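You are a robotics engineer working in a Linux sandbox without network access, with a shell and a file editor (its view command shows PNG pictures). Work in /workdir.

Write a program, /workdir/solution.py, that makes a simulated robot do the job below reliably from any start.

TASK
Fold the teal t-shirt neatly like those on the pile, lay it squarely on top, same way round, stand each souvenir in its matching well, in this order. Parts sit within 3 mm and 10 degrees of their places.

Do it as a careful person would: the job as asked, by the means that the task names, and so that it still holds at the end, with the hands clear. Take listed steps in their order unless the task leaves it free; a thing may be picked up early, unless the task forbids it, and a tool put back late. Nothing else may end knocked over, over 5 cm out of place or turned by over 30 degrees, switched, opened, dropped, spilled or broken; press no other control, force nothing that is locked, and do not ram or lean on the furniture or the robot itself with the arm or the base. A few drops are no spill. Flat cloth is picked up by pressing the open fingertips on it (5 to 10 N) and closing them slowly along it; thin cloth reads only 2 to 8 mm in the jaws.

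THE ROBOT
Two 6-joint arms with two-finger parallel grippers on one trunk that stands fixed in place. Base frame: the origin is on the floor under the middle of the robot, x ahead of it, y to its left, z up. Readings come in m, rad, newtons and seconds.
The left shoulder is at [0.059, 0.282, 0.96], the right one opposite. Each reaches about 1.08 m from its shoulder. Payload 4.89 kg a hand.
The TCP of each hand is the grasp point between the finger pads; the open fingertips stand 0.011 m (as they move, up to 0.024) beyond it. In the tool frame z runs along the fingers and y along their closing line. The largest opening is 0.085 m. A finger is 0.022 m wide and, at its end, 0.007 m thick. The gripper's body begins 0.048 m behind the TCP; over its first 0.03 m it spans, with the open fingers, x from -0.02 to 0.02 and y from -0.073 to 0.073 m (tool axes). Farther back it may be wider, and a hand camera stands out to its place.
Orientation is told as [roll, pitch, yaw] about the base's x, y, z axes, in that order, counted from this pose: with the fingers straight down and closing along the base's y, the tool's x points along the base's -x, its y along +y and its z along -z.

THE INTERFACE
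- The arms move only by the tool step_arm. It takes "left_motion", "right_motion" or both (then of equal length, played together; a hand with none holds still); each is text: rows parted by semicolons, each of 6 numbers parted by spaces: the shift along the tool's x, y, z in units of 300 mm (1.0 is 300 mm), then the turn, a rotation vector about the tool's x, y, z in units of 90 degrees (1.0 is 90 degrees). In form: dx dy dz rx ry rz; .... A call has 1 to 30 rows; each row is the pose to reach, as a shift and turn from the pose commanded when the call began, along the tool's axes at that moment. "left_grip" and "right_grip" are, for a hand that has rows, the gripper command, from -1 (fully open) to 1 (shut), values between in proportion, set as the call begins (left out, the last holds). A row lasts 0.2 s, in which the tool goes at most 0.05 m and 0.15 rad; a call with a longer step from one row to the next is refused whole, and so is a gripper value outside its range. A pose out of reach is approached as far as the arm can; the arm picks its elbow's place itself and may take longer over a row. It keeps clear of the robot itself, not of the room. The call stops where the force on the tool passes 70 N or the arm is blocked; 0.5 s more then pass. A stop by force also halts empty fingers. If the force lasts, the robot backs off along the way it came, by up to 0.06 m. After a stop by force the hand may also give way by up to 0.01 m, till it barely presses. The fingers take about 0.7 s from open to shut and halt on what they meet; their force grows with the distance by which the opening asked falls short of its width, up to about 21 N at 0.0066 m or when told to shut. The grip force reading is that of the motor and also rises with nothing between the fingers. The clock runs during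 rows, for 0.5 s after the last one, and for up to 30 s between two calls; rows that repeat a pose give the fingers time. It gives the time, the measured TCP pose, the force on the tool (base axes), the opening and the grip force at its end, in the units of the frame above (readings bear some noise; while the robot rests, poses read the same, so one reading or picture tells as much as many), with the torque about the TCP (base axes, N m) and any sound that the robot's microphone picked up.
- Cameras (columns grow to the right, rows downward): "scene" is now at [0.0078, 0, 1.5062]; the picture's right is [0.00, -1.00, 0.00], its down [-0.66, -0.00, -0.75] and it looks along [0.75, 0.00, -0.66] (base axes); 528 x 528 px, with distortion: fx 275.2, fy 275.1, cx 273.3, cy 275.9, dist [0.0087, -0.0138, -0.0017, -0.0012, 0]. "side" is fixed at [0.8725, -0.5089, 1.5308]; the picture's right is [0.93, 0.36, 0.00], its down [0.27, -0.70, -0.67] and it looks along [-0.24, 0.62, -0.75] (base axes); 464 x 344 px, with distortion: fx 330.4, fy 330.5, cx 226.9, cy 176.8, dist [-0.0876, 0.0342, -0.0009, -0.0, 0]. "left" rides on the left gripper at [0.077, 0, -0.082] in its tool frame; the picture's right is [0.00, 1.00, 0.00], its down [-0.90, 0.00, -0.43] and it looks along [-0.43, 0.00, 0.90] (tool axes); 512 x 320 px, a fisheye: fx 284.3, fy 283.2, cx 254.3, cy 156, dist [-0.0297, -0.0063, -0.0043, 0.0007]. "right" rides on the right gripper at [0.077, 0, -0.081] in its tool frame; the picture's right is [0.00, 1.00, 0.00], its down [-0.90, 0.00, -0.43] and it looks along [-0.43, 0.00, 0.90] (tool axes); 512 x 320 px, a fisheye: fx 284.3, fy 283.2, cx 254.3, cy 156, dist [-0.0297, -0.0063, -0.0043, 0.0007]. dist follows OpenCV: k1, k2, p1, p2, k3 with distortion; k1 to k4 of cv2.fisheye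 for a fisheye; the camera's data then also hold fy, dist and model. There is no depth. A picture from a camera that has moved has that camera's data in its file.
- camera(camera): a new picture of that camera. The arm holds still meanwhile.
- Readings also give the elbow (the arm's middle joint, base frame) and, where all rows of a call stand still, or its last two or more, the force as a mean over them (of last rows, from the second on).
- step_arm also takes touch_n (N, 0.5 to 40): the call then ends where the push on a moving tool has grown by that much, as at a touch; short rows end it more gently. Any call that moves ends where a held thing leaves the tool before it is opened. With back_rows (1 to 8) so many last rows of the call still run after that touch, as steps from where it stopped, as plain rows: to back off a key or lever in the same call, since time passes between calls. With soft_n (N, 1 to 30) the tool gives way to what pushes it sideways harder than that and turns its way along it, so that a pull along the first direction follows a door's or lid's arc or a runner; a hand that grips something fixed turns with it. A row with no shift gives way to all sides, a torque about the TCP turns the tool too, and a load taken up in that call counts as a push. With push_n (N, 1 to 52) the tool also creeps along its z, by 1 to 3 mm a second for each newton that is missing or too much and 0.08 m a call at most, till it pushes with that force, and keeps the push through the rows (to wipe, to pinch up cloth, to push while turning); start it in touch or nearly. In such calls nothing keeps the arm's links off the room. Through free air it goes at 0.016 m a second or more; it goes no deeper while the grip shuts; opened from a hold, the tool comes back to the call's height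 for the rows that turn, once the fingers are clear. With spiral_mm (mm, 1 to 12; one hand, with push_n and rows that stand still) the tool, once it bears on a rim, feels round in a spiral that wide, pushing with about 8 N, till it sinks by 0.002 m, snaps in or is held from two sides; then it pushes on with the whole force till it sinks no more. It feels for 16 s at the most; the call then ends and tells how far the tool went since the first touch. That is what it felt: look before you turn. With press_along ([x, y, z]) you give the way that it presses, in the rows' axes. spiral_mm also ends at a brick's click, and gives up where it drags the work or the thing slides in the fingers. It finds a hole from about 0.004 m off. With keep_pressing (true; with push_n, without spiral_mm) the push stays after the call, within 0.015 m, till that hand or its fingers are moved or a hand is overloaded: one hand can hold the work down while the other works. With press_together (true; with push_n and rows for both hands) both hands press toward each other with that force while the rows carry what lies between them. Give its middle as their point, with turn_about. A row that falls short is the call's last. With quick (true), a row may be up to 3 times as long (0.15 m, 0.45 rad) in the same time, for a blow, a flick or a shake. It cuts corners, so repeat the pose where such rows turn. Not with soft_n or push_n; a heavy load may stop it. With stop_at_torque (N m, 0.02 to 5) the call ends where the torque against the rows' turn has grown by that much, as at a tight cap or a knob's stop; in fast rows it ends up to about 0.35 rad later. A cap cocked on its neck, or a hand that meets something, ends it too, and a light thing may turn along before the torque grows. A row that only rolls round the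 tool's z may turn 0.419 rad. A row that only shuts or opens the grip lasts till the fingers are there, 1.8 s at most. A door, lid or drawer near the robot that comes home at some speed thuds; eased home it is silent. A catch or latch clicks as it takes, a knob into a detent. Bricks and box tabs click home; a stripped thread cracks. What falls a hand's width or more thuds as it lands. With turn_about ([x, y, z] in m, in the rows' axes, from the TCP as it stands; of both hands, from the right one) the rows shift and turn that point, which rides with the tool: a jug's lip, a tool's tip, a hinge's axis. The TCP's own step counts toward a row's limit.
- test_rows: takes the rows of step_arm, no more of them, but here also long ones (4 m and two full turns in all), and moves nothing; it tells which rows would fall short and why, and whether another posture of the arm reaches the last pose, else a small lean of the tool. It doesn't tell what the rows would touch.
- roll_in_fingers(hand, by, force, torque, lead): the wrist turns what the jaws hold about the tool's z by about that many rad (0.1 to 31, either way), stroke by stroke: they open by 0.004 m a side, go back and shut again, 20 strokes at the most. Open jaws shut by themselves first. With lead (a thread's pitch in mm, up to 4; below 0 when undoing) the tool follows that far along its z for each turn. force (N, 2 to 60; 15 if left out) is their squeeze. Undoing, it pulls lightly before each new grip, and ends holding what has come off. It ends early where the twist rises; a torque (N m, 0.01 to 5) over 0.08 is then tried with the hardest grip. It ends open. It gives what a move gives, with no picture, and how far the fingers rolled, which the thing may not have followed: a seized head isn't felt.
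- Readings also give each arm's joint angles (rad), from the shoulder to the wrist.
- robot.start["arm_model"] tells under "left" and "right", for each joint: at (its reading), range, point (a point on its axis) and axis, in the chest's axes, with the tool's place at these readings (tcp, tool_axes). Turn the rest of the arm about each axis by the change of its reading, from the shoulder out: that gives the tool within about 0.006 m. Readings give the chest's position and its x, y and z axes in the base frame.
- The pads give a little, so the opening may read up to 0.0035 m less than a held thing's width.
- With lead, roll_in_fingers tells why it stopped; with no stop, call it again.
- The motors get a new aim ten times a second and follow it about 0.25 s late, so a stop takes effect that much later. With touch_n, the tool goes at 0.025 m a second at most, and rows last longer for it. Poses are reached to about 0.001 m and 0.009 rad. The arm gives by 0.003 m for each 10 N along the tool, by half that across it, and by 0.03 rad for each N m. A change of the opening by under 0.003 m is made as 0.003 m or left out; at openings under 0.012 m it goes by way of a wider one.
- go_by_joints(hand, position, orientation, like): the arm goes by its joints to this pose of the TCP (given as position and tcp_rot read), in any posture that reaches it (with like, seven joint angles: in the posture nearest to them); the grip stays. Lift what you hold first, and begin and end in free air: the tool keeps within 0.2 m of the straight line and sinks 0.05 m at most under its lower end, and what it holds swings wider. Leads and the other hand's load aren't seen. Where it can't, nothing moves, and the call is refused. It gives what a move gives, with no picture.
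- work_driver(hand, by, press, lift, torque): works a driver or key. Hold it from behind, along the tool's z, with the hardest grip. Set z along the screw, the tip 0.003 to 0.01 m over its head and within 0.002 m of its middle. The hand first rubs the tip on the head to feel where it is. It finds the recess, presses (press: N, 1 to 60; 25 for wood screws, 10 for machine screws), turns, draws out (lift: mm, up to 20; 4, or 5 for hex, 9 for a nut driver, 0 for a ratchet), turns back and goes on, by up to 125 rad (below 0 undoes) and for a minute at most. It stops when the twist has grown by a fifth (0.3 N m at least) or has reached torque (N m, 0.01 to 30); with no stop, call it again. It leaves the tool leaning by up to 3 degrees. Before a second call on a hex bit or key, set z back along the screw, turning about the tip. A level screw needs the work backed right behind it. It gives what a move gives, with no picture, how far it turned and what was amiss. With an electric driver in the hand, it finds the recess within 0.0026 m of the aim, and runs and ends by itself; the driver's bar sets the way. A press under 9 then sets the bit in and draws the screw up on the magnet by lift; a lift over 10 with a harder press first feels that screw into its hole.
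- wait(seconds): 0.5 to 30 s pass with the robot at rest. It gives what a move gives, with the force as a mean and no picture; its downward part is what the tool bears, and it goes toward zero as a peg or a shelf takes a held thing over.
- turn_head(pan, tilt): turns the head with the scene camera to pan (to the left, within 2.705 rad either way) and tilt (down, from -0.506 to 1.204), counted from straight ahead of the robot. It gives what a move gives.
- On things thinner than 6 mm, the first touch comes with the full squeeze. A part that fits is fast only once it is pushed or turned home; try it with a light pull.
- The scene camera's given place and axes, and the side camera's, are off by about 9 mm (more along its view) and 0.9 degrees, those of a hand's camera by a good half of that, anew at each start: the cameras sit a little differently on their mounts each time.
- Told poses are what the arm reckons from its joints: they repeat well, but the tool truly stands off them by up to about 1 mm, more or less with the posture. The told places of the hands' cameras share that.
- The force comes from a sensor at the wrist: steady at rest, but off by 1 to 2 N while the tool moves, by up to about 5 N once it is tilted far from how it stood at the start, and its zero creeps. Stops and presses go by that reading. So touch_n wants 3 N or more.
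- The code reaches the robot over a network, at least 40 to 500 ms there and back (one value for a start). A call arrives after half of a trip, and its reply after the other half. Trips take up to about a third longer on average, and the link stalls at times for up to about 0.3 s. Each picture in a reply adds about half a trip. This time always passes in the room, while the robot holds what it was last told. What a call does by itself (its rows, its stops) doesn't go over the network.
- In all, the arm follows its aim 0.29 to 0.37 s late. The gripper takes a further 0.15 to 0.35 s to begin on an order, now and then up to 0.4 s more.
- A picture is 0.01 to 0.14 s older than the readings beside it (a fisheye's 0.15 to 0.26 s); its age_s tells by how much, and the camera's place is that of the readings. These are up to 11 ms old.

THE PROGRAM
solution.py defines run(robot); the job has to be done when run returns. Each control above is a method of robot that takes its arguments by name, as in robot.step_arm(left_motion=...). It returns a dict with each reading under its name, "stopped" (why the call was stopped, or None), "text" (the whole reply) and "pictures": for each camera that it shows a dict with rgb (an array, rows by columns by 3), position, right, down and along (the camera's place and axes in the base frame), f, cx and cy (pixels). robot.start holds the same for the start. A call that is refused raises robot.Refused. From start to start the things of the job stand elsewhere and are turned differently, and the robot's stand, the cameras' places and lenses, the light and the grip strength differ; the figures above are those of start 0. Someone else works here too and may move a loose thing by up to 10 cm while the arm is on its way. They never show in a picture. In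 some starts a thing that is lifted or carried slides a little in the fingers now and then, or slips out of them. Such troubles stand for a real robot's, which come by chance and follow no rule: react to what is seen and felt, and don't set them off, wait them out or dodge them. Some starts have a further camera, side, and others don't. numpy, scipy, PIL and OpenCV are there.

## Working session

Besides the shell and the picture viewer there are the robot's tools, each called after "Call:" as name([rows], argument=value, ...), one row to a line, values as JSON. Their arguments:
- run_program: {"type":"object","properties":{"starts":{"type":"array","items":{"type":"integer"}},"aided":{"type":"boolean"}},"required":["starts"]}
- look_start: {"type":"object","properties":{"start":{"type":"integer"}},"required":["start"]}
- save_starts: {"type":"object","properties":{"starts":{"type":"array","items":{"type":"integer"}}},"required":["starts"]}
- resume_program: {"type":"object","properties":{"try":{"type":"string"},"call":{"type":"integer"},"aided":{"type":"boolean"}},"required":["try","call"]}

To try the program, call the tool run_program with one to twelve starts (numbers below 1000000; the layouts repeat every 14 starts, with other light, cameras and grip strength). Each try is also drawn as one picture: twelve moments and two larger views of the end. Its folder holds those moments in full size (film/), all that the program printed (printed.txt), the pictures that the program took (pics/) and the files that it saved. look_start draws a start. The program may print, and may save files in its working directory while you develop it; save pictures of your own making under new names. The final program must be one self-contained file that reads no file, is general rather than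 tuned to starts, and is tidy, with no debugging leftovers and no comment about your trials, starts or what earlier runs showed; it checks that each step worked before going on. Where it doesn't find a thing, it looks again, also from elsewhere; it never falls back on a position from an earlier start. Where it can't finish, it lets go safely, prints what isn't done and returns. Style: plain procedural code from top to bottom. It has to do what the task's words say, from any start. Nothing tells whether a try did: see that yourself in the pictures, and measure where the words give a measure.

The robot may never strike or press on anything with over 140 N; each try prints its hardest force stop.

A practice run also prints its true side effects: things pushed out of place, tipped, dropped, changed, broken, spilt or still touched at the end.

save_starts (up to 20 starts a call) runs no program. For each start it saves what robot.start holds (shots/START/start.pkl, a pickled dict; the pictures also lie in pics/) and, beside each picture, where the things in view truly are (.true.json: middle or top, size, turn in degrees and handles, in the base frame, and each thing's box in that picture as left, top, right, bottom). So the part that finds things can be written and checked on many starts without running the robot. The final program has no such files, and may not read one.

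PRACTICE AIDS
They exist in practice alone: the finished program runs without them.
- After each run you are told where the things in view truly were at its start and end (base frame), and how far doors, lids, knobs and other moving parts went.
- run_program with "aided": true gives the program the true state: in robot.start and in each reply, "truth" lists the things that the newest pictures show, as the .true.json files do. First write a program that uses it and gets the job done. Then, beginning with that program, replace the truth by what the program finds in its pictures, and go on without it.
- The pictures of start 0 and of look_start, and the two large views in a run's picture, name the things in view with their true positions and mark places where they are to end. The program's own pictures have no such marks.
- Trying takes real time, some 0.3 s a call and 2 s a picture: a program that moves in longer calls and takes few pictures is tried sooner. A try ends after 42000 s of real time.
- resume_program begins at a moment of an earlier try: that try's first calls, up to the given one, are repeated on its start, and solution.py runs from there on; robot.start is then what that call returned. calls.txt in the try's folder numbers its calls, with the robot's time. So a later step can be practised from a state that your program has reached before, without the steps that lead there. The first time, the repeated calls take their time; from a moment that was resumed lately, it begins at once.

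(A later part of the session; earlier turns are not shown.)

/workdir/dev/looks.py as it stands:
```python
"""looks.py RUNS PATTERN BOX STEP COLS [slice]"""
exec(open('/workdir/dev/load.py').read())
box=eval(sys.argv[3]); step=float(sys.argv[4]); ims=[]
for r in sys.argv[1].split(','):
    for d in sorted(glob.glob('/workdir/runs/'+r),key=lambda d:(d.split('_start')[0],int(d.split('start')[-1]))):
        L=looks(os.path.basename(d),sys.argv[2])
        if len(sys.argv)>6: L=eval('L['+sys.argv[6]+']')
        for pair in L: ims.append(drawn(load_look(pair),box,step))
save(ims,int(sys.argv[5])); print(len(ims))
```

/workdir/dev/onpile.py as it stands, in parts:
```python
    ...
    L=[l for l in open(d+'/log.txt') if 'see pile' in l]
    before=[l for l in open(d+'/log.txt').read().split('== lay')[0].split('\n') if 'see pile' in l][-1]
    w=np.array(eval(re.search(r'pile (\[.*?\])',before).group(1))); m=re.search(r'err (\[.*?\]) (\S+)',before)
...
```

```bash
cd /workdir && cat src/g_fold.py && cat src/h_job.py
```

```text
# ---------------------------------------------------------------- folding

SHIRT_LENGTH = 0.48


def arc(start, end, rise, shares):
    """Points of an arch from one place to another."""
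    return [start + (end - start) * (1 - np.cos(np.pi * s)) / 2 + UP * rise * np.sin(np.pi * s) for s in shares]


def lay_face_down(width):
    """Lay the shirt, held by its hem, on its face with the collar toward the robot."""
    near = state['near']
    end = min(near + SHIRT_LENGTH - 0.01, 1.035)
    if DEV['drag']:  #D
        haul([both(near - 0.07, 0.53, width, 0.5, 0.6), both(near - 0.07, 0.36, width, 0.5, 0.6)], settle=2)  #D
        haul([both(x, z, width, 0.5, tilt) for x, z, tilt in ((near + 0.12, 0.3, 0.6), (end - 0.13, 0.14, 0.45), (end, 0.03, 0.3), (end, 0.014, 0.3))], 0.2)  #D
    else: lay_away(SHIRT_LENGTH - 0.015, end, width, 0.5)  #D
    if DEV['tuck']:  #D
        radius = width / 2 - 0.1  #D
        way = arc(vec(end, width / 2, 0.012), vec(end - 0.012, width / 2 - 2 * radius, 0.012), 0.8 * radius, (0.2, 0.4, 0.6, 0.8, 1))  #D
        haul([both(x, height, 2 * y, inward, 0.55) for (x, y, height), inward in zip(way, np.linspace(0.55, 0.8, 5))], 0.1)  #D
        return release(HANDS, 0.025)  #D
    release(HANDS)


def shirt_frame(points):
    """The middle of the shirt's neck, the direction from there to the hem, and the one to the left of it."""
    far = np.percentile(points[:, 0], 99)
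    rows = [points[np.abs(points[:, 0] - far + back) < 0.004] for back in np.arange(0.05, 0.23, 0.02)]
    middles = [vec(row[:, 0].mean(), (row[:, 1].min() + row[:, 1].max()) / 2, 0) for row in rows if len(row)]
    peaks = [corner(points, heading(np.pi + turn))[0] for turn in (-0.26, 0.26)]
    if 0.085 < dist(*peaks) < 0.135:
        middles += [np.mean(peaks, axis=0)] * 3
    slope, offset = np.polyfit(*np.array(middles).T[:2], 1)
    along, origin = unit(vec(1, slope, 0)), vec(0, offset, 0)
    return origin + along * np.percentile((points - origin) @ along, 0.05), along, np.cross(UP, along)


def turn_in(spots, ends, outwards):
    """Pinch one side of the shirt at spots (hand -> place) and swing it inward to the given ends."""
    side = np.sign(outwards[1])
    poses = {hand: pinch_pose(hand, spot, heading(-side * 0.55), 0.045, 0.4) if SIDE[hand] == side
             else pinch_pose(hand, spot, heading(side * 0.7), 0.045, 0.56) for hand, spot in spots.items()}
    if len(spots) == 1:
        make_way(*spots)
    # The hand from the other side comes in low, under its partner's forearm.
    hover({hand: (p + (UP * 0.035 - outwards * 0.18) * (SIDE[hand] != side), axes) for hand, (p, axes) in poses.items()}, 0.045)
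    move({hand: (p + UP * 0.04, axes) for hand, (p, axes) in poses.items()}, settle=2)
    if not pinch(poses):
        steps = [{} for _ in range(6)]
        for hand, spot in spots.items():
            way = arc(level(spot, TABLE + 0.008), level(ends[hand], TABLE + 0.016), 0.4 * dist(spot, ends[hand]), np.linspace(1 / 6, 1, 6))
            for step, tip, share in zip(steps, way, (0.3, 0.6, 0.8, 1, 1, 1)):
                step[hand] = tipped(hand, tip, spin(np.cross(UP, outwards) * 0.25 * share * (SIDE[hand] == side)) @ poses[hand][1])
        haul(steps, 0.15)
    release(spots, 0.03)
    for hand in spots:
        if SIDE[hand] != side:
            move({hand: (vec(0.74, MIDDLE - side * 0.15, 0.9), aim(hand)[1])}, 0.35)


def fold_side(points, frame, hand, with_hem):
    """Turn one side of the shirt in: that side's hand takes the hem's corner, the other one the sleeve."""
    neck, along, left = frame
    outwards = left * SIDE[hand]
    up, out = (points - neck) @ along, (points - neck) @ outwards
    tip, inward = corner(points[up < 0.27], outwards)
    spots = {OTHER[hand]: tip + inward * 0.02}
    if with_hem:
        height = up[out > out[up > up.max() - 0.08].max() - 0.04].max() - 0.035
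        spots[hand] = neck + along * height + outwards * (out[np.abs(up - height) < 0.01].max() - 0.014)
    ends = {}
    for holder, spot in spots.items():
        line, pull = (0.105, 0) if holder == hand else (0.113, 0.015)
        ends[holder] = spot - outwards * 2 * ((spot - neck) @ outwards - line) - along * pull
    log('side', hand, {h: np.round([(s - neck) @ along, (s - neck) @ outwards], 3).tolist() for h, s in spots.items()})  #D
    turn_in(spots, ends, outwards)


def fold_sides():
    """Turn both sides in, so that the shirt becomes a strip. Returns the places that it covers and its frame."""
    points = cloth_points(look_at_cloth())
    frame = shirt_frame(points)
    for turns in range(5):
        neck, along, left = frame
        up, aside = (points - neck) @ along, (points - neck) @ left
        hand = max(HANDS, key=lambda hand: (aside * SIDE[hand]).max())
        out = aside * SIDE[hand]
        log('frame', neck, along, 'length', up.max(), 'widths', [(round(aside[np.abs(up - u) < 0.005].min(), 3), round(aside[np.abs(up - u) < 0.005].max(), 3)) for u in (0.06, 0.14, 0.22, 0.3, 0.37)])  #D
        if out.max() < 0.135 or turns == 4:
            break
        fold_side(points, frame, hand, out[up > 0.33].max() > 0.14)
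        points = cloth_points(look_at_cloth(), z=TABLE + 0.008)
    return points, frame


def fold_half(points, frame):
    """Bring the strip's hem over to the collar."""
    neck, along, left = frame
    up, aside = (points - neck) @ along, (points - neck) @ left
    neck = neck + along * np.percentile(up, 0.05)
    up = (points - neck) @ along
    height = min(np.percentile(up, 99.5) - 0.045, (1.02 - neck[0]) / along[0])
    row = aside[np.abs(up - height) < 0.01]
    spots = {hand: neck + along * height + left * SIDE[hand] * ((row * SIDE[hand]).max() - 0.015) for hand in HANDS}
    poses = {hand: pinch_pose(hand, spot, heading(outward(hand, spot)), 0.05) for hand, spot in spots.items()}
    log('half', neck, along, 'length', up.max(), height, row.min(), row.max())  #D
    hover(poses, 0.05)
    if pinch(poses):
        raise Setback('cannot pinch the hem')
    way = 2 * (height - 0.25)
    shift = -along * way - left * (row.max() + row.min()) / 2
    ways = {hand: arc(level(spot, TABLE + 0.012), level(spot + shift, TABLE + 0.025), 0.38 * way, np.linspace(0.12, 1, 8))
            for hand, spot in spots.items()}
    haul([{hand: held_at(hand, ways[hand][k], outward(hand, spots[hand]), 0.55) for hand in HANDS} for k in range(8)], 0.18)
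    release(HANDS, 0.03)
    DEV['neck'] = neck  #D


def packet_fold(points):
    """The middle of the packet's fold, which is its far edge, the yaw square to it, and its length."""
    middle = np.median(points[:, 1])
    edge = np.array([(y, points[np.abs(points[:, 1] - y) < 0.003, 0].max()) for y in middle + np.linspace(-0.07, 0.07, 15)])
    ahead = heading(-np.arctan(np.polyfit(*edge.T, 1)[0]))
    far, left = np.mean(edge @ ahead[1::-1]), np.cross(UP, ahead)
    right_end, left_end = np.percentile((points @ left)[points @ ahead > far - 0.04], (0.5, 99.5))
    return ahead * far + left * (left_end + right_end) / 2, bearing(ahead), left_end - right_end


def holding_fold(middle, yaw, tilt, half, gap=0.0):
    """Poses of both hands at the ends of the packet's fold."""
    turn = spin(UP * yaw) @ spin(-LEFT * tilt)
    return {hand: tips_at(middle + heading(yaw + np.pi / 2) * SIDE[hand] * half, turn @ down(-SIDE[hand] * np.pi / 2, 0.3), gap)
            for hand in HANDS}


def over_pile(pile, half, *way):
    """Steps of both hands with the fold, given as distance ahead of the pile's middle, height over it and tilt."""
    return [holding_fold(placed(vec(ahead, 0, height), pile, PILE_TOP), pile[2], tilt, half) for ahead, height, tilt in way]


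LAYING = ((0.0, 0.26, 0.7), (0.135, 0.26, 1.1), (0.135, 0.21, 1.1), (0.03, 0.125, 0.95), (-0.062, 0.035, 0.85),
          (-0.092, 0.015, 0.85))


def ready_for_packet(pile):
    """Whether the pile at (x, y, yaw) lies on the table, clear of the packet and within reach of both hands."""
    corners = placed(block(0.225, 0.206, 0), pile, 0)
    return (corners[:, 0].min() > state['near'] - 0.015 and corners[:, 1].max() < state['border']
            and all(reachable(hand, *step[hand], 0.809) for step in over_pile(pile, 0.085, *LAYING) for hand in HANDS))


def fetch_pile():
    """Push the pile to where both hands reach it."""
    state.setdefault('home', look_at_pile())
    for _ in range(5):
        here = state['pile']
        if ready_for_packet(here):
            return
        goals = [vec(x, state['border'] - 0.02 - 0.1125 * np.sin(yaw) - 0.103 * np.cos(yaw), yaw)
                 for x in np.arange(0.68, 0.9, 0.02) for yaw in np.arange(0.1, 0.85, 0.1)]
        goals = [goal for goal in goals if all(ready_for_packet(goal + slack) for slack in (vec(0.02, -0.015, -0.1), vec(-0.015, 0, 0)))]
        if not goals:
            break
        shove_pile(sorted(goals, key=lambda goal: abs(wrap(bearing(goal - here) - (goal[2] + here[2] + np.pi) / 2))
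                          + 0.4 * abs(goal[2] - here[2]))[:12])
    raise Setback('cannot bring the pile within reach')


def lay_on_pile(points):
    """Take the packet by the ends of its fold and lay it on the pile, collar side up."""
    fold, yaw, width = packet_fold(points)
    log('packet', fold, yaw, width, 'F', (fold - DEV['neck']) @ heading(yaw))  #D
    half, back = min(width / 2 - 0.02, 0.1), -heading(yaw)
    poses = holding_fold(level(fold + back * 0.006, TABLE + 0.004), yaw, 0, half, 0.055)
    hover(poses, 0.055)
    if pinch(poses):
        raise Setback('cannot pinch the fold')
    haul([holding_fold(level(fold + back * way, TABLE + height), yaw, 0, half)
          for way, height in ((0.02, 0.08), (0.08, 0.2), (0.1, 0.28))], 0.15)
    steps = over_pile(state['pile'], half, *LAYING)
    haul(steps[:2], 0.15, settle=3)
    views('over')  #D
    haul(steps[2:], 0.12)
    grip({hand: 0.03 for hand in HANDS}, 2)
    steps = over_pile(state['pile'], half, (-0.132, 0.025, 0.85)) + over_pile(state['pile'], half + 0.05, (-0.152, 0.1, 0.6))
    move({hand: [step[hand] for step in steps] for hand in HANDS}, 0.12)
    state['top'], state['border'] = PILE_TOP + 0.025, 0.2


# ---------------------------------------------------------------- the job

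def get_ready():
    """Measure the hand cameras, the table and all that is on it."""
    move({hand: (vec(0.66, 0.3 * SIDE[hand], 1.08), down(0, 0.5)) for hand in HANDS}, 0.35, 1.3,
         {hand: WIDE for hand in HANDS}, settle=2)
    for hand in HANDS:
        state['mount'][hand] = mount_error(photo(hand), opening(hand))[0]
    state['near'], state['left'] = table_edges(photo('scene'))
    state['heap'] = np.unique(np.round(cloth_points(look_at_cloth(y=-0.1))[:, :2] / 0.016), axis=0) * 0.016
    survey([*SOUVENIRS, 'stand'])
    state['stand_home'] = state['stand']


def clear_table():
    """Make room for the shirt: the souvenirs and the stand go to the left."""
    goal = vec(0.93, max(0.355, state['stand'][1]), state['stand'][2])
    clear_lane(goal, 0.29)
    slide_stand(goal, 0.02)


def fold_and_pile(side):
    """Open the shirt out, starting from its tip on this side, fold it and lay it on the pile."""
    tag('rope')  #D
    width = take_hem(side)
    tag('laydown')  #D
    lay_face_down(width)
    tag('sides')  #D
    points, frame = fold_sides()
    tag('half')  #D
    fold_half(points, frame)
    points = cloth_points(look_at_cloth(0.72), z=TABLE + 0.012)
    state['border'] = points[:, 1].min() - 0.01
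    tag('fetch')  #D
    fetch_pile()
    tag('lay')  #D
    lay_on_pile(points)
    tag('result')  #D
    look_at_pile()
    views('result')  #D


def trouble_with(step, *arguments):
    """Do a step. Returns why it failed, or None."""
    try:
        step(*arguments)
    except (Setback, state['robot'].Refused) as trouble:
        log('TROUBLE', traceback.format_exc()); print(DEV['tag'], trouble); views('trouble')  #D
        return str(trouble)
    return None


def run(robot):
    state.update(robot=robot, reading=robot.start, mount={}, table_colour={}, seated=[], heap=[], top=PILE_TOP, border=0.0)
    state['aim'] = {hand: measured(hand) for hand in HANDS}
    variants()  #D
    tag('ready')  #D
    trouble = trouble_with(get_ready)
    if trouble:
        print('Not done: the shirt and the souvenirs;', trouble)
        return
    tag('clear')  #D
    troubles = {'the shirt': trouble_with(clear_table)}
    state['heap'] = []
    if not troubles['the shirt']:
        for side in (1, -1, -1):
            troubles['the shirt'] = trouble_with(fold_and_pile, side)
            if not troubles['the shirt']:
                break
            put_down()
            if 'home' in state:
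                break
            if DEV['tag'] != 'rope': break  #D
    if 'home' in state:
        tag('return')  #D
        troubles['the pile'] = trouble_with(return_pile)
    tag('stand')  #D
    troubles['the stand'] = trouble_with(slide_stand, state['stand_home'], 0.006)
    for name in SOUVENIRS:
        tag('seat-' + name)  #D
        troubles['the ' + name] = trouble_with(seat, name)
    travel({hand: rest_pose(hand) for hand in HANDS}, 0.9)
    for what, trouble in troubles.items():
        if trouble:
            print('Not done:', what + ';', trouble)
```

```bash
cd /workdir && sed -i "s/split('== lay')/split('== lay\\\\n')/" dev/onpile.py && grep -n "== lay" dev/onpile.py; grep -n "^==\|== " runs/018_start0/log.txt | head -30; grep -n "see pile" runs/018_start0/log.txt; ls runs/018_start0 | grep -i "result\|over"; python3 dev/onpile.py '018_*'
```

```text
9:    before=[l for l in open(d+'/log.txt').read().split('== lay\n')[0].split('\n') if 'see pile' in l][-1]
2:[0.0|0] == ready
9:[17.8|37] == clear
36:[124.1|281] == rope
71:[228.0|2300] == laydown
72:[242.5|2738] == sides
89:[307.1|3957] == half
101:[336.8|5013] == fetch
111:[361.8|5104] == lay
126:[394.2|6103] == result
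130:[398.4|6113] == return
146:[444.9|6318] == stand
161:[484.7|6388] == seat-house
174:[515.8|6450] == seat-cube
187:[546.2|6510] == seat-vase
197:[571.2|6573] == seat-pawn
207:[597.1|6640] == seat-tower
103:[341.5|5028]   see pile [0.887, -0.5078, -0.5791] err [-6.0, -5.8] -3.2 tilt 0
105:[344.2|5038]   see pile [0.8882, -0.5068, -0.5396] err [-4.8, -4.8] -0.9 tilt 0
109:[361.8|5104]   see pile [0.7751, -0.293, 0.6175] err [-1.9, -6.0] -0.6 tilt 0
128:[398.4|6110]   see pile [0.775, -0.3021, 0.5686] err [-1.0, -15.1] -3.4 tilt 0
134:[416.7|6209]   see pile [0.8461, -0.5083, -0.6659] err [-13.9, -9.3] -5.2 tilt 0
139:[430.7|6254]   see pile [0.8782, -0.5257, -0.6704] err [-13.8, -8.7] -4.4 tilt 0
144:[444.9|6318]   see pile [0.8841, -0.5082, -0.5791] err [-15.9, -10.2] -6.2 tilt 0
s040_lay-over_scene.pkl
s041_lay-over_side.pkl
s042_result_right.pkl
s043_result-result_scene.pkl
s044_result-result_side.pkl
018_start0 h0 [0.122, 0.039, 0.786] h1 [0.117, -0.11, 0.79] n [0.091, -0.023, 0.8] top 0.827
018_start1 h0 [0.131, 0.078, 0.784] h1 [0.11, -0.112, 0.784] n [0.115, -0.026, 0.788] top 0.834
018_start2 h0 [0.135, 0.073, 0.797] h1 [0.093, -0.118, 0.766] n [0.112, -0.025, 0.787] top 0.818
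018_start3 h0 [0.128, 0.117, 0.776] h1 [0.111, -0.079, 0.785] n [0.135, 0.009, 0.785] top 0.82
018_start4 h0 [0.095, 0.123, 0.773] h1 [0.094, -0.064, 0.783] n [0.123, -0.028, 0.781] top 0.824
018_start5 h0 [0.129, 0.084, 0.784] h1 [0.111, -0.069, 0.82] n [0.097, -0.003, 0.801] top 0.834
018_start7 h0 [0.139, 0.095, 0.755] h1 [0.117, -0.1, 0.775] n [0.118, -0.016, 0.79] top 0.82
018_start8 h0 [0.124, 0.121, 0.742] h1 [0.106, -0.087, 0.786] n [0.127, -0.001, 0.78] top 0.816
018_start9 h0 [0.107, 0.103, 0.77] h1 [0.107, -0.1, 0.774] n [0.12, 0.022, 0.788] top 0.826
018_start10 h0 [0.109, 0.106, 0.79] h1 [0.136, -0.081, 0.783] n [0.117, -0.07, 0.8] top 0.812
018_start11 h0 [0.12, 0.082, 0.787] h1 [0.131, -0.063, 0.773] n [0.095, -0.032, 0.796] top 0.827
```

View /workdir/v/a.png

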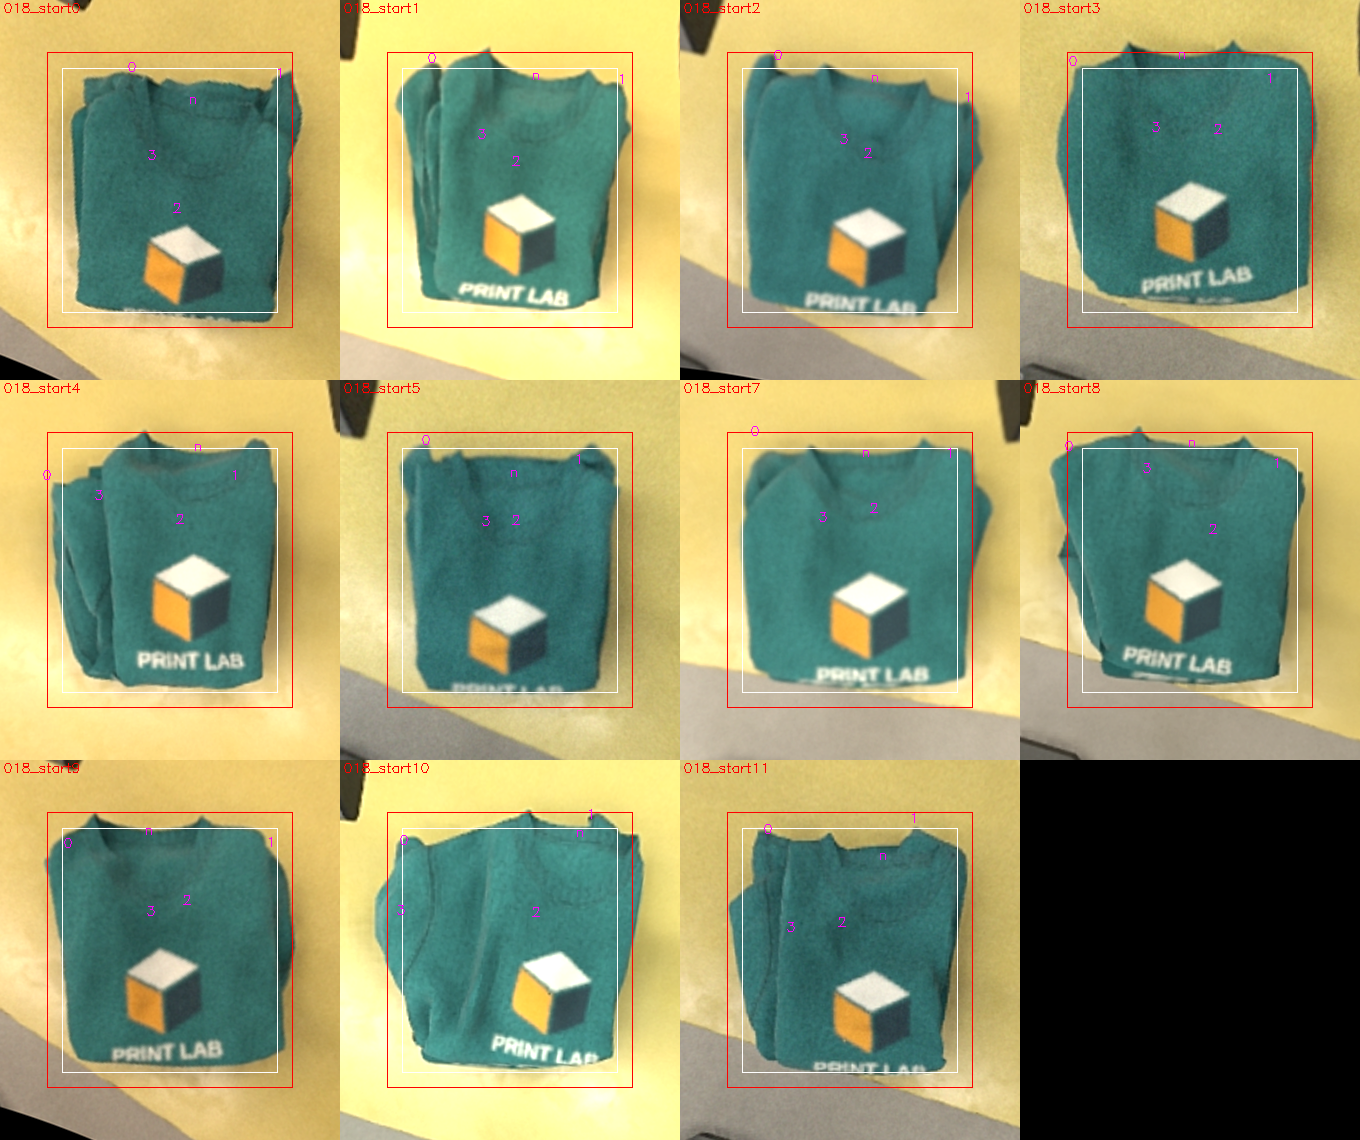

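```bash
cd /workdir && for k in 0 1 2 3 4 5 6 7 8 9 10 11; do echo "--- $k"; grep -h "  frame\|  side \|  half \|  packet\|!!\|TROUBLE" runs/018_start$k/log.txt | sed 's/np.float64//g' | cut -c1-230; done
```

```text
--- 0
[36.6|71]    !! False stopped in row 4 (left hand): the force on the tool changed by as much as was asked; the c []
[58.0|112]    !! False stopped in row 4 (left hand): the force on the tool changed by as much as was asked; the c []
[80.7|159]    !! False stopped in row 4 (left hand): the force on the tool changed by as much as was asked; the c []
[102.7|217]    !! False stopped in row 4 (left hand): the force on the tool changed by as much as was asked; the c []
[186.8|1370]    !! False stopped in row 5 (right hand): the force on the tool changed by as much as was asked; the  []
[228.0|2300]    !! False stopped in row 5 (left hand): the force on the tool changed by as much as was asked; the c []
[505.9|6422]    !! False stopped in row 4 (left hand): the force on the tool changed by as much as was asked; the c []
[511.1|6439]    !! False stopped in row 3 (left hand): it sank and bears again, or is held from two sides; the comm ['the left tool went since the first touch: [-0.0023, 0.0003, -0.0059]']
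[536.1|6485]    !! False stopped in row 4 (left hand): the force on the tool changed by as much as was asked; the c []
[541.6|6496]    !! False stopped in row 3 (left hand): it sank and bears again, or is held from two sides; the comm ['the left tool went since the first touch: [-0.0012, 0.0015, -0.0059]']
[566.5|6557]    !! False stopped in row 4 (left hand): the force on the tool changed by as much as was asked; the c []
[592.4|6628]    !! False stopped in row 4 (left hand): the force on the tool changed by as much as was asked; the c []
[616.8|6673]    !! False stopped in row 4 (left hand): the force on the tool changed by as much as was asked; the c []
--- 1
[33.5|78]    !! False stopped in row 4 (right hand): the force on the tool changed by as much as was asked; the  []
[58.2|123]    !! False stopped in row 4 (left hand): the force on the tool changed by as much as was asked; the c []
[78.7|165]    !! False stopped in row 4 (left hand): the force on the tool changed by as much as was asked; the c []
[105.9|245]    !! False stopped in row 4 (left hand): the force on the tool changed by as much as was asked; the c []
[126.0|306]    !! False stopped in row 4 (left hand): the force on the tool changed by as much as was asked; the c []
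[148.1|431]    !! False stopped in row 4 (left hand): the force on the tool changed by as much as was asked; the c []
[223.8|1610]    !! False stopped in row 4 (left hand): the force on the tool changed by as much as was asked; the c []
[257.7|2346]    !! False stopped in row 5 (right hand): the force on the tool changed by as much as was asked; the  []
[468.3|6302]    !! False stopped in row 3 (left hand): the force on the tool changed by as much as was asked; the c []
[475.7|6317]    !! False stopped in row 3 (left hand): it sank and bears again, or is held from two sides; the comm ['the left tool went since the first touch: [-0.0027, -0.0019, -0.0061]']
[484.0|6333]    !! False stopped in row 4 (left hand): the force on the tool changed by as much as was asked; the c []
[504.0|6365]    !! False stopped in row 4 (left hand): the force on the tool changed by as much as was asked; the c []
[522.6|6409]    !! True  ['the left tool went since the first touch: [0.0001, -0.0005, -0.0011]']
[545.0|6447]    !! False stopped in row 4 (left hand): the force on the tool changed by as much as was asked; the c []
[552.9|6464]    !! False stopped in row 3 (left hand): it sank and bears again, or is held from two sides; the comm ['the left tool went since the first touch: [-0.0026, 0.0039, -0.006]']
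[574.2|6501]    !! False stopped in row 4 (left hand): the force on the tool changed by as much as was asked; the c []
[596.2|6535]    !! False stopped in row 4 (left hand): the force on the tool changed by as much as was asked; the c []
[618.7|6582]    !! False stopped in row 4 (left hand): the force on the tool changed by as much as was asked; the c []
--- 2
[29.0|73]    !! False stopped in row 4 (left hand): the force on the tool changed by as much as was asked; the c []
[52.3|117]    !! False stopped in row 4 (left hand): the force on the tool changed by as much as was asked; the c []
[72.5|153]    !! False stopped in row 4 (left hand): the force on the tool changed by as much as was asked; the c []
[93.9|202]    !! False stopped in row 4 (left hand): the force on the tool changed by as much as was asked; the c []
[115.6|266]    !! False stopped in row 4 (left hand): the force on the tool changed by as much as was asked; the c []
[199.2|1502]    !! False stopped in row 6 (left hand): the force on the tool changed by as much as was asked; the c []
[235.7|2307]    !! False stopped in row 5 (left hand): the force on the tool changed by as much as was asked; the c []
[355.1|5212]    !! False stopped in row 1 (right hand): the held thing left the tool; the commanded pose is now the []
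[450.3|6300]    !! False stopped in row 4 (left hand): the force on the tool changed by as much as was asked; the c []
[454.6|6313]    !! False stopped in row 3 (left hand): it sank and bears again, or is held from two sides; the comm ['the left tool went since the first touch: [0.0009, 0.0, -0.006]']
[478.3|6366]    !! False stopped in row 4 (left hand): the force on the tool changed by as much as was asked; the c []
[497.0|6410]    !! True  ['the left tool went since the first touch: [0.0002, -0.0001, -0.0002]']
[520.3|6449]    !! False stopped in row 4 (left hand): the force on the tool changed by as much as was asked; the c []
[564.9|6521]    !! False stopped in row 4 (left hand): the force on the tool changed by as much as was asked; the c []
[587.7|6559]    !! False stopped in row 4 (left hand): the force on the tool changed by as much as was asked; the c []
[592.3|6571]    !! False stopped in row 3 (left hand): it sank and bears again, or is held from two sides; the comm ['the left tool went since the first touch: [0.0005, -0.0008, -0.0059]']
--- 3
[28.3|59]    !! False stopped in row 4 (left hand): the force on the tool changed by as much as was asked; the c []
[47.6|100]    !! False stopped in row 4 (left hand): the force on the tool changed by as much as was asked; the c []
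[66.6|161]    !! False stopped in row 4 (left hand): the force on the tool changed by as much as was asked; the c []
[83.7|205]    !! False stopped in row 4 (left hand): the force on the tool changed by as much as was asked; the c []
[100.6|249]    !! False stopped in row 4 (left hand): the force on the tool changed by as much as was asked; the c []
[175.4|1336]    !! False stopped in row 4 (right hand): the force on the tool changed by as much as was asked; the  []
[206.6|2010]    !! False stopped in row 5 (right hand): the force on the tool changed by as much as was asked; the  []
[398.2|5902]    !! False stopped in row 4 (left hand): the force on the tool changed by as much as was asked; the c []
[406.2|5937]    !! False stopped in row 3 (left hand): it sank and bears again, or is held from two sides; the comm ['the left tool went since the first touch: [-0.0036, 0.0026, -0.0061]']
[425.8|5988]    !! False stopped in row 3 (left hand): the force on the tool changed by as much as was asked; the c []
[430.5|6000]    !! False stopped in row 3 (left hand): it sank and bears again, or is held from two sides; the comm ['the left tool went since the first touch: [-0.0016, -0.0007, -0.0059]']
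[449.9|6045]    !! False stopped in row 4 (left hand): the force on the tool changed by as much as was asked; the c []
[470.0|6089]    !! False stopped in row 4 (left hand): the force on the tool changed by as much as was asked; the c []
[489.8|6136]    !! False stopped in row 4 (left hand): the force on the tool changed by as much as was asked; the c []
--- 4
[25.3|73]    !! False stopped in row 4 (left hand): the force on the tool changed by as much as was asked; the c []
[41.0|107]    !! False stopped in row 4 (left hand): the force on the tool changed by as much as was asked; the c []
[57.4|138]    !! False stopped in row 4 (left hand): the force on the tool changed by as much as was asked; the c []
[73.7|174]    !! False stopped in row 4 (left hand): the force on the tool changed by as much as was asked; the c []
[91.9|231]    !! False stopped in row 4 (left hand): the force on the tool changed by as much as was asked; the c []
[100.9|256]    !! False stopped in row 3 (left hand): the force on the tool changed by as much as was asked; the c []
[165.9|1384]    !! False stopped in row 6 (left hand): the force on the tool changed by as much as was asked; the c []
[195.3|1988]    !! False stopped in row 6 (left hand): the force on the tool changed by as much as was asked; the c []
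[355.0|5385]    !! False stopped in row 4 (left hand): the force on the tool changed by as much as was asked; the c []
[371.9|5446]    !! False stopped in row 3 (left hand): the force on the tool changed by as much as was asked; the c []
[376.8|5466]    !! False stopped in row 3 (left hand): it sank and bears again, or is held from two sides; the comm ['the left tool went since the first touch: [0.0022, 0.0004, -0.0059]']
[394.1|5530]    !! False stopped in row 4 (left hand): the force on the tool changed by as much as was asked; the c []
[411.9|5584]    !! False stopped in row 3 (left hand): the force on the tool changed by as much as was asked; the c []
[416.8|5604]    !! False stopped in row 3 (left hand): it sank and bears again, or is held from two sides; the comm ['the left tool went since the first touch: [0.0017, 0.0009, -0.0059]']
[434.3|5670]    !! False stopped in row 3 (left hand): the force on the tool changed by as much as was asked; the c []
[437.6|5685]    !! False stopped in row 3 (left hand): it sank and bears again, or is held from two sides; the comm ['the left tool went since the first touch: [0.0001, -0.0006, -0.006]']
--- 5
[24.3|69]    !! False stopped in row 4 (left hand): the force on the tool changed by as much as was asked; the c []
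[41.8|109]    !! False stopped in row 4 (left hand): the force on the tool changed by as much as was asked; the c []
[62.1|148]    !! False stopped in row 4 (left hand): the force on the tool changed by as much as was asked; the c []
[80.4|200]    !! False stopped in row 4 (left hand): the force on the tool changed by as much as was asked; the c []
[99.0|241]    !! False stopped in row 4 (left hand): the force on the tool changed by as much as was asked; the c []
[119.7|298]    !! False stopped in row 4 (left hand): the force on the tool changed by as much as was asked; the c []
[194.9|1517]    !! False stopped in row 5 (right hand): the force on the tool changed by as much as was asked; the  []
[228.1|2274]    !! False stopped in row 5 (left hand): the force on the tool changed by as much as was asked; the c []
[438.7|6109]    !! False stopped in row 4 (left hand): the force on the tool changed by as much as was asked; the c []
[445.1|6129]    !! False stopped in row 3 (left hand): it sank and bears again, or is held from two sides; the comm ['the left tool went since the first touch: [0.0005, -0.004, -0.0061]']
[467.3|6174]    !! False stopped in row 4 (left hand): the force on the tool changed by as much as was asked; the c []
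[487.0|6224]    !! False stopped in row 4 (left hand): the force on the tool changed by as much as was asked; the c []
[506.8|6278]    !! False stopped in row 4 (left hand): the force on the tool changed by as much as was asked; the c []
[525.8|6313]    !! False stopped in row 4 (left hand): the force on the tool changed by as much as was asked; the c []
[531.0|6326]    !! False stopped in row 3 (left hand): it sank and bears again, or is held from two sides; the comm ['the left tool went since the first touch: [-0.0015, 0.0023, -0.006]']
--- 6
[25.3|53]    !! False stopped in row 4 (left hand): the force on the tool changed by as much as was asked; the c []
[40.5|79]    !! False stopped in row 9 (left hand): the held thing left the tool; the commanded pose is now the  []
[58.3|119]    !! False stopped in row 4 (left hand): the force on the tool changed by as much as was asked; the c []
[75.3|156]    !! False stopped in row 4 (left hand): the force on the tool changed by as much as was asked; the c []
[93.2|202]    !! False stopped in row 4 (left hand): the force on the tool changed by as much as was asked; the c []
[167.2|1349]    !! False stopped in row 4 (right hand): the force on the tool changed by as much as was asked; the  []
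[199.1|2099]    !! False stopped in row 4 (left hand): the force on the tool changed by as much as was asked; the c []
[349.1|4349] TROUBLE Traceback (most recent call last):
[360.8|4436]    !! False stopped in row 4 (right hand): the force on the tool passed its limit at 83 N (the reading ['stops so far: 1, the hardest at 83 N']
[361.8|4456]    !! True  ['stops so far: 1, the hardest at 83 N']
[364.2|4506]    !! True  ['stops so far: 1, the hardest at 83 N']
[367.4|4514]    !! True  ['stops so far: 1, the hardest at 83 N']
[370.7|4524]    !! True  ['stops so far: 1, the hardest at 83 N']
[373.5|4532]    !! True  ['stops so far: 1, the hardest at 83 N']
[375.8|4539]    !! True  ['stops so far: 1, the hardest at 83 N']
[375.8|4541] TROUBLE Traceback (most recent call last):
[378.9|4551]    !! True  ['stops so far: 1, the hardest at 83 N']
[381.5|4559]    !! True  ['stops so far: 1, the hardest at 83 N']
[383.2|4566]    !! True  ['stops so far: 1, the hardest at 83 N']
[384.6|4571]    !! True  ['stops so far: 1, the hardest at 83 N']
[386.7|4580]    !! True  ['stops so far: 1, the hardest at 83 N']
[389.1|4610]    !! True  ['stops so far: 1, the hardest at 83 N']
[390.7|4652]    !! True  ['stops so far: 1, the hardest at 83 N']
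[392.3|4657]    !! True  ['stops so far: 1, the hardest at 83 N']
[395.4|4667]    !! True  ['stops so far: 1, the hardest at 83 N']
[396.9|4673]    !! True  ['stops so far: 1, the hardest at 83 N']
[399.3|4681]    !! True  ['stops so far: 1, the hardest at 83 N']
[401.1|4688]    !! True  ['stops so far: 1, the hardest at 83 N']
[404.2|4703]    !! False stopped in row 13 (left hand): the held thing left the tool; the commanded pose is now the ['stops so far: 1, the hardest at 83 N']
[406.0|4709]    !! True  ['stops so far: 1, the hardest at 83 N']
[408.0|4717]    !! True  ['stops so far: 1, the hardest at 83 N']
[409.5|4722]    !! True  ['stops so far: 1, the hardest at 83 N']
[411.9|4729]    !! True  ['stops so far: 1, the hardest at 83 N']
[413.9|4737]    !! True  ['stops so far: 1, the hardest at 83 N']
[416.2|4856]    !! True  ['stops so far: 1, the hardest at 83 N']
[417.2|4931]    !! True  ['stops so far: 1, the hardest at 83 N']
[419.0|5022]    !! False stopped in row 4 (left hand): the force on the tool changed by as much as was asked; the c ['stops so far: 1, the hardest at 83 N']
[420.6|5095]    !! True  ['stops so far: 1, the hardest at 83 N']
[422.2|5155]    !! True  ['stops so far: 1, the hardest at 83 N']
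[424.7|5185]    !! True  ['stops so far: 1, the hardest at 83 N']
[426.2|5197]    !! True  ['stops so far: 1, the hardest at 83 N']
[428.6|5269]    !! True  ['stops so far: 1, the hardest at 83 N']
[430.4|5341]    !! True  ['stops so far: 1, the hardest at 83 N']
[432.6|5404]    !! True  ['stops so far: 1, the hardest at 83 N']
[434.0|5411]    !! True  ['stops so far: 1, the hardest at 83 N']
[435.2|5415]    !! True  ['stops so far: 1, the hardest at 83 N']
[436.7|5420]    !! False stopped in row 4 (left hand): the force on the tool changed by as much as was asked; the c ['stops so far: 1, the hardest at 83 N']
[441.7|5448]    !! False stopped in row 3 (left hand): it sank and bears again, or is held from two sides; the comm ['the left tool went since the first touch: [-0.0025, 0.0012, -0.006]', 'stops so far: 1, the hardest at 83 N']
[444.0|5456]    !! True  ['stops so far: 1, the hardest at 83 N']
[445.6|5459]    !! True  ['stops so far: 1, the hardest at 83 N']
[448.3|5466]    !! True  ['stops so far: 1, the hardest at 83 N']
[449.8|5471]    !! True  ['stops so far: 1, the hardest at 83 N']
[452.2|5477]    !! True  ['stops so far: 1, the hardest at 83 N']
[454.3|5482]    !! True  ['stops so far: 1, the hardest at 83 N']
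[457.1|5492]    !! True  ['stops so far: 1, the hardest at 83 N']
[458.4|5499]    !! True  ['stops so far: 1, the hardest at 83 N']
[459.6|5505]    !! True  ['stops so far: 1, the hardest at 83 N']
[461.3|5514]    !! False stopped in row 4 (left hand): the force on the tool changed by as much as was asked; the c ['stops so far: 1, the hardest at 83 N']
[463.2|5521]    !! True  ['stops so far: 1, the hardest at 83 N']
[464.8|5524]    !! True  ['stops so far: 1, the hardest at 83 N']
[467.5|5532]    !! True  ['stops so far: 1, the hardest at 83 N']
[469.0|5537]    !! True  ['stops so far: 1, the hardest at 83 N']
[471.4|5544]    !! True  ['stops so far: 1, the hardest at 83 N']
[473.2|5551]    !! True  ['stops so far: 1, the hardest at 83 N']
[477.3|5565]    !! True  ['stops so far: 1, the hardest at 83 N']
[478.6|5572]    !! True  ['stops so far: 1, the hardest at 83 N']
[479.8|5577]    !! True  ['stops so far: 1, the hardest at 83 N']
[481.5|5586]    !! False stopped in row 4 (left hand): the force on the tool changed by as much as was asked; the c ['stops so far: 1, the hardest at 83 N']
[483.4|5594]    !! True  ['stops so far: 1, the hardest at 83 N']
[485.0|5597]    !! True  ['stops so far: 1, the hardest at 83 N']
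[487.7|5604]    !! True  ['stops so far: 1, the hardest at 83 N']
[489.3|5609]    !! True  ['stops so far: 1, the hardest at 83 N']
[491.7|5614]    !! True  ['stops so far: 1, the hardest at 83 N']
[493.7|5620]    !! True  ['stops so far: 1, the hardest at 83 N']
[496.9|5630]    !! True  ['stops so far: 1, the hardest at 83 N']
[498.2|5634]    !! True  ['stops so far: 1, the hardest at 83 N']
[499.4|5638]    !! True  ['stops so far: 1, the hardest at 83 N']
[501.2|5643]    !! False stopped in row 4 (left hand): the force on the tool changed by as much as was asked; the c ['stops so far: 1, the hardest at 83 N']
[503.1|5652]    !! True  ['stops so far: 1, the hardest at 83 N']
[504.8|5657]    !! True  ['stops so far: 1, the hardest at 83 N']
[507.9|5664]    !! True  ['stops so far: 1, the hardest at 83 N']
[509.4|5669]    !! True  ['stops so far: 1, the hardest at 83 N']
[511.8|5675]    !! True  ['stops so far: 1, the hardest at 83 N']
[513.8|5680]    !! True  ['stops so far: 1, the hardest at 83 N']
[517.8|5694]    !! True  ['stops so far: 1, the hardest at 83 N']
[519.1|5701]    !! True  ['stops so far: 1, the hardest at 83 N']
[520.3|5705]    !! True  ['stops so far: 1, the hardest at 83 N']
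[521.8|5710]    !! False stopped in row 4 (left hand): the force on the tool changed by as much as was asked; the c ['stops so far: 1, the hardest at 83 N']
[526.2|5730]    !! False stopped in row 3 (left hand): it sank and bears again, or is held from two sides; the comm ['the left tool went since the first touch: [-0.0019, 0.0008, -0.0059]', 'stops so far: 1, the hardest at 83 N']
[528.1|5735]    !! True  ['stops so far: 1, the hardest at 83 N']
[529.7|5739]    !! True  ['stops so far: 1, the hardest at 83 N']
[533.5|5747]    !! True  ['stops so far: 1, the hardest at 83 N']
--- 7
[23.8|51]    !! False stopped in row 4 (left hand): the force on the tool changed by as much as was asked; the c []
[42.0|84]    !! False stopped in row 4 (left hand): the force on the tool changed by as much as was asked; the c []
[57.8|121]    !! False stopped in row 4 (left hand): the force on the tool changed by as much as was asked; the c []
[76.1|159]    !! False stopped in row 4 (left hand): the force on the tool changed by as much as was asked; the c []
[95.1|236]    !! False stopped in row 4 (left hand): the force on the tool changed by as much as was asked; the c []
[164.7|1453]    !! False stopped in row 3 (right hand): the force on the tool changed by as much as was asked; the  []
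[195.2|2156]    !! False stopped in row 5 (right hand): the force on the tool changed by as much as was asked; the  []
[371.4|5666]    !! False stopped in row 4 (left hand): the force on the tool changed by as much as was asked; the c []
[377.6|5688]    !! False stopped in row 3 (left hand): it sank and bears again, or is held from two sides; the comm ['the left tool went since the first touch: [-0.0033, -0.0008, -0.006]']
[396.6|5744]    !! False stopped in row 4 (left hand): the force on the tool changed by as much as was asked; the c []
[415.5|5799]    !! False stopped in row 4 (left hand): the force on the tool changed by as much as was asked; the c []
[433.6|5849]    !! False stopped in row 4 (left hand): the force on the tool changed by as much as was asked; the c []
[451.9|5904]    !! False stopped in row 4 (left hand): the force on the tool changed by as much as was asked; the c []
[469.8|5966]    !! True  ['the left tool went since the first touch: [-0.0002, -0.0004, -0.0001]']
--- 8
[25.0|70]    !! False stopped in row 4 (left hand): the force on the tool changed by as much as was asked; the c []
[41.1|100]    !! False stopped in row 4 (left hand): the force on the tool changed by as much as was asked; the c []
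[57.5|130]    !! False stopped in row 4 (left hand): the force on the tool changed by as much as was asked; the c []
[73.9|170]    !! False stopped in row 4 (left hand): the force on the tool changed by as much as was asked; the c []
[148.2|1293]    !! False stopped in row 7 (right hand): the force on the tool changed by as much as was asked; the  []
[175.1|1873]    !! False stopped in row 6 (left hand): the force on the tool changed by as much as was asked; the c []
[356.3|5865]    !! False stopped in row 4 (left hand): the force on the tool changed by as much as was asked; the c []
[360.9|5880]    !! False stopped in row 3 (left hand): it sank and bears again, or is held from two sides; the comm ['the left tool went since the first touch: [0.0, 0.0022, -0.006]']
[379.2|5931]    !! False stopped in row 4 (left hand): the force on the tool changed by as much as was asked; the c []
[383.4|5951]    !! False stopped in row 3 (left hand): it sank and bears again, or is held from two sides; the comm ['the left tool went since the first touch: [-0.0005, -0.0013, -0.0059]']
[401.7|6002]    !! False stopped in row 4 (left hand): the force on the tool changed by as much as was asked; the c []
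[420.2|6058]    !! False stopped in row 4 (left hand): the force on the tool changed by as much as was asked; the c []
[438.4|6095]    !! False stopped in row 3 (left hand): the force on the tool changed by as much as was asked; the c []
[443.2|6108]    !! False stopped in row 3 (left hand): it sank and bears again, or is held from two sides; the comm ['the left tool went since the first touch: [0.0018, 0.0018, -0.006]']
--- 9
[26.9|70]    !! False stopped in row 4 (left hand): the force on the tool changed by as much as was asked; the c []
[45.2|108]    !! False stopped in row 4 (left hand): the force on the tool changed by as much as was asked; the c []
[62.5|138]    !! False stopped in row 4 (left hand): the force on the tool changed by as much as was asked; the c []
[80.6|183]    !! False stopped in row 4 (left hand): the force on the tool changed by as much as was asked; the c []
[147.3|909]    !! False stopped in row 1 (left hand): the held thing left the tool; the commanded pose is now the  []
[154.8|1094]    !! False stopped in row 4 (left hand): the force on the tool changed by as much as was asked; the c []
[188.9|1806]    !! False stopped in row 6 (left hand): the force on the tool changed by as much as was asked; the c []
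[384.6|5538]    !! False stopped in row 3 (left hand): the force on the tool changed by as much as was asked; the c []
[389.1|5560]    !! False stopped in row 3 (left hand): it sank and bears again, or is held from two sides; the comm ['the left tool went since the first touch: [-0.0015, 0.0001, -0.0059]']
[409.5|5634]    !! False stopped in row 4 (left hand): the force on the tool changed by as much as was asked; the c []
[430.4|5696]    !! False stopped in row 4 (left hand): the force on the tool changed by as much as was asked; the c []
[450.1|5754]    !! False stopped in row 4 (left hand): the force on the tool changed by as much as was asked; the c []
[469.4|5809]    !! False stopped in row 4 (left hand): the force on the tool changed by as much as was asked; the c []
[474.3|5835]    !! False stopped in row 3 (left hand): it sank and bears again, or is held from two sides; the comm ['the left tool went since the first touch: [-0.0015, 0.0016, -0.006]']
--- 10
[25.5|53]    !! False stopped in row 4 (left hand): the force on the tool changed by as much as was asked; the c []
[43.6|86]    !! False stopped in row 4 (left hand): the force on the tool changed by as much as was asked; the c []
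[60.0|124]    !! False stopped in row 4 (left hand): the force on the tool changed by as much as was asked; the c []
[78.3|181]    !! False stopped in row 4 (left hand): the force on the tool changed by as much as was asked; the c []
[95.7|229]    !! False stopped in row 4 (left hand): the force on the tool changed by as much as was asked; the c []
[161.5|1270]    !! False stopped in row 4 (left hand): the force on the tool changed by as much as was asked; the c []
[191.1|1942]    !! False stopped in row 5 (left hand): the force on the tool changed by as much as was asked; the c []
[279.8|4061]    !! False stopped in row 1 (right hand): the held thing left the tool; the commanded pose is now the []
[370.6|5659]    !! False stopped in row 4 (left hand): the force on the tool changed by as much as was asked; the c []
[377.5|5685]    !! False stopped in row 3 (left hand): it sank and bears again, or is held from two sides; the comm ['the left tool went since the first touch: [-0.0027, -0.0027, -0.006]']
[396.7|5739]    !! False stopped in row 4 (left hand): the force on the tool changed by as much as was asked; the c []
[401.1|5756]    !! False stopped in row 3 (left hand): it sank and bears again, or is held from two sides; the comm ['the left tool went since the first touch: [-0.0022, 0.002, -0.006]']
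[419.4|5821]    !! False stopped in row 4 (left hand): the force on the tool changed by as much as was asked; the c []
[438.8|5885]    !! False stopped in row 4 (left hand): the force on the tool changed by as much as was asked; the c []
[457.6|5929]    !! False stopped in row 4 (left hand): the force on the tool changed by as much as was asked; the c []
[462.1|5944]    !! False stopped in row 3 (left hand): it sank and bears again, or is held from two sides; the comm ['the left tool went since the first touch: [-0.0016, 0.0023, -0.006]']
--- 11
[28.2|60]    !! False stopped in row 4 (left hand): the force on the tool changed by as much as was asked; the c []
[54.0|114]    !! False stopped in row 4 (right hand): the force on the tool changed by as much as was asked; the  []
[75.0|172]    !! False stopped in row 4 (left hand): the force on the tool changed by as much as was asked; the c []
[92.8|214]    !! False stopped in row 4 (left hand): the force on the tool changed by as much as was asked; the c []
[110.8|268]    !! False stopped in row 4 (left hand): the force on the tool changed by as much as was asked; the c []
[130.1|333]    !! False stopped in row 4 (left hand): the force on the tool changed by as much as was asked; the c []
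[202.4|1460]    !! False stopped in row 6 (left hand): the force on the tool changed by as much as was asked; the c []
[233.8|2161]    !! False stopped in row 4 (left hand): the force on the tool changed by as much as was asked; the c []
[427.9|5974]    !! False stopped in row 4 (left hand): the force on the tool changed by as much as was asked; the c []
[432.3|5985]    !! False stopped in row 3 (left hand): it sank and bears again, or is held from two sides; the comm ['the left tool went since the first touch: [-0.001, -0.0008, -0.0059]']
[452.4|6024]    !! False stopped in row 4 (left hand): the force on the tool changed by as much as was asked; the c []
[472.9|6066]    !! False stopped in row 4 (left hand): the force on the tool changed by as much as was asked; the c []
[492.9|6108]    !! False stopped in row 4 (left hand): the force on the tool changed by as much as was asked; the c []
[513.1|6157]    !! False stopped in row 4 (left hand): the force on the tool changed by as much as was asked; the c []
```

```bash
cd /workdir && python3 dev/looks.py '018_start0,018_start1,018_start2,018_start3,018_start4,018_start5' 'sides|half' '(0.48,1.12,-0.3,0.26)' 0.0022 5
```

```text
24
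```

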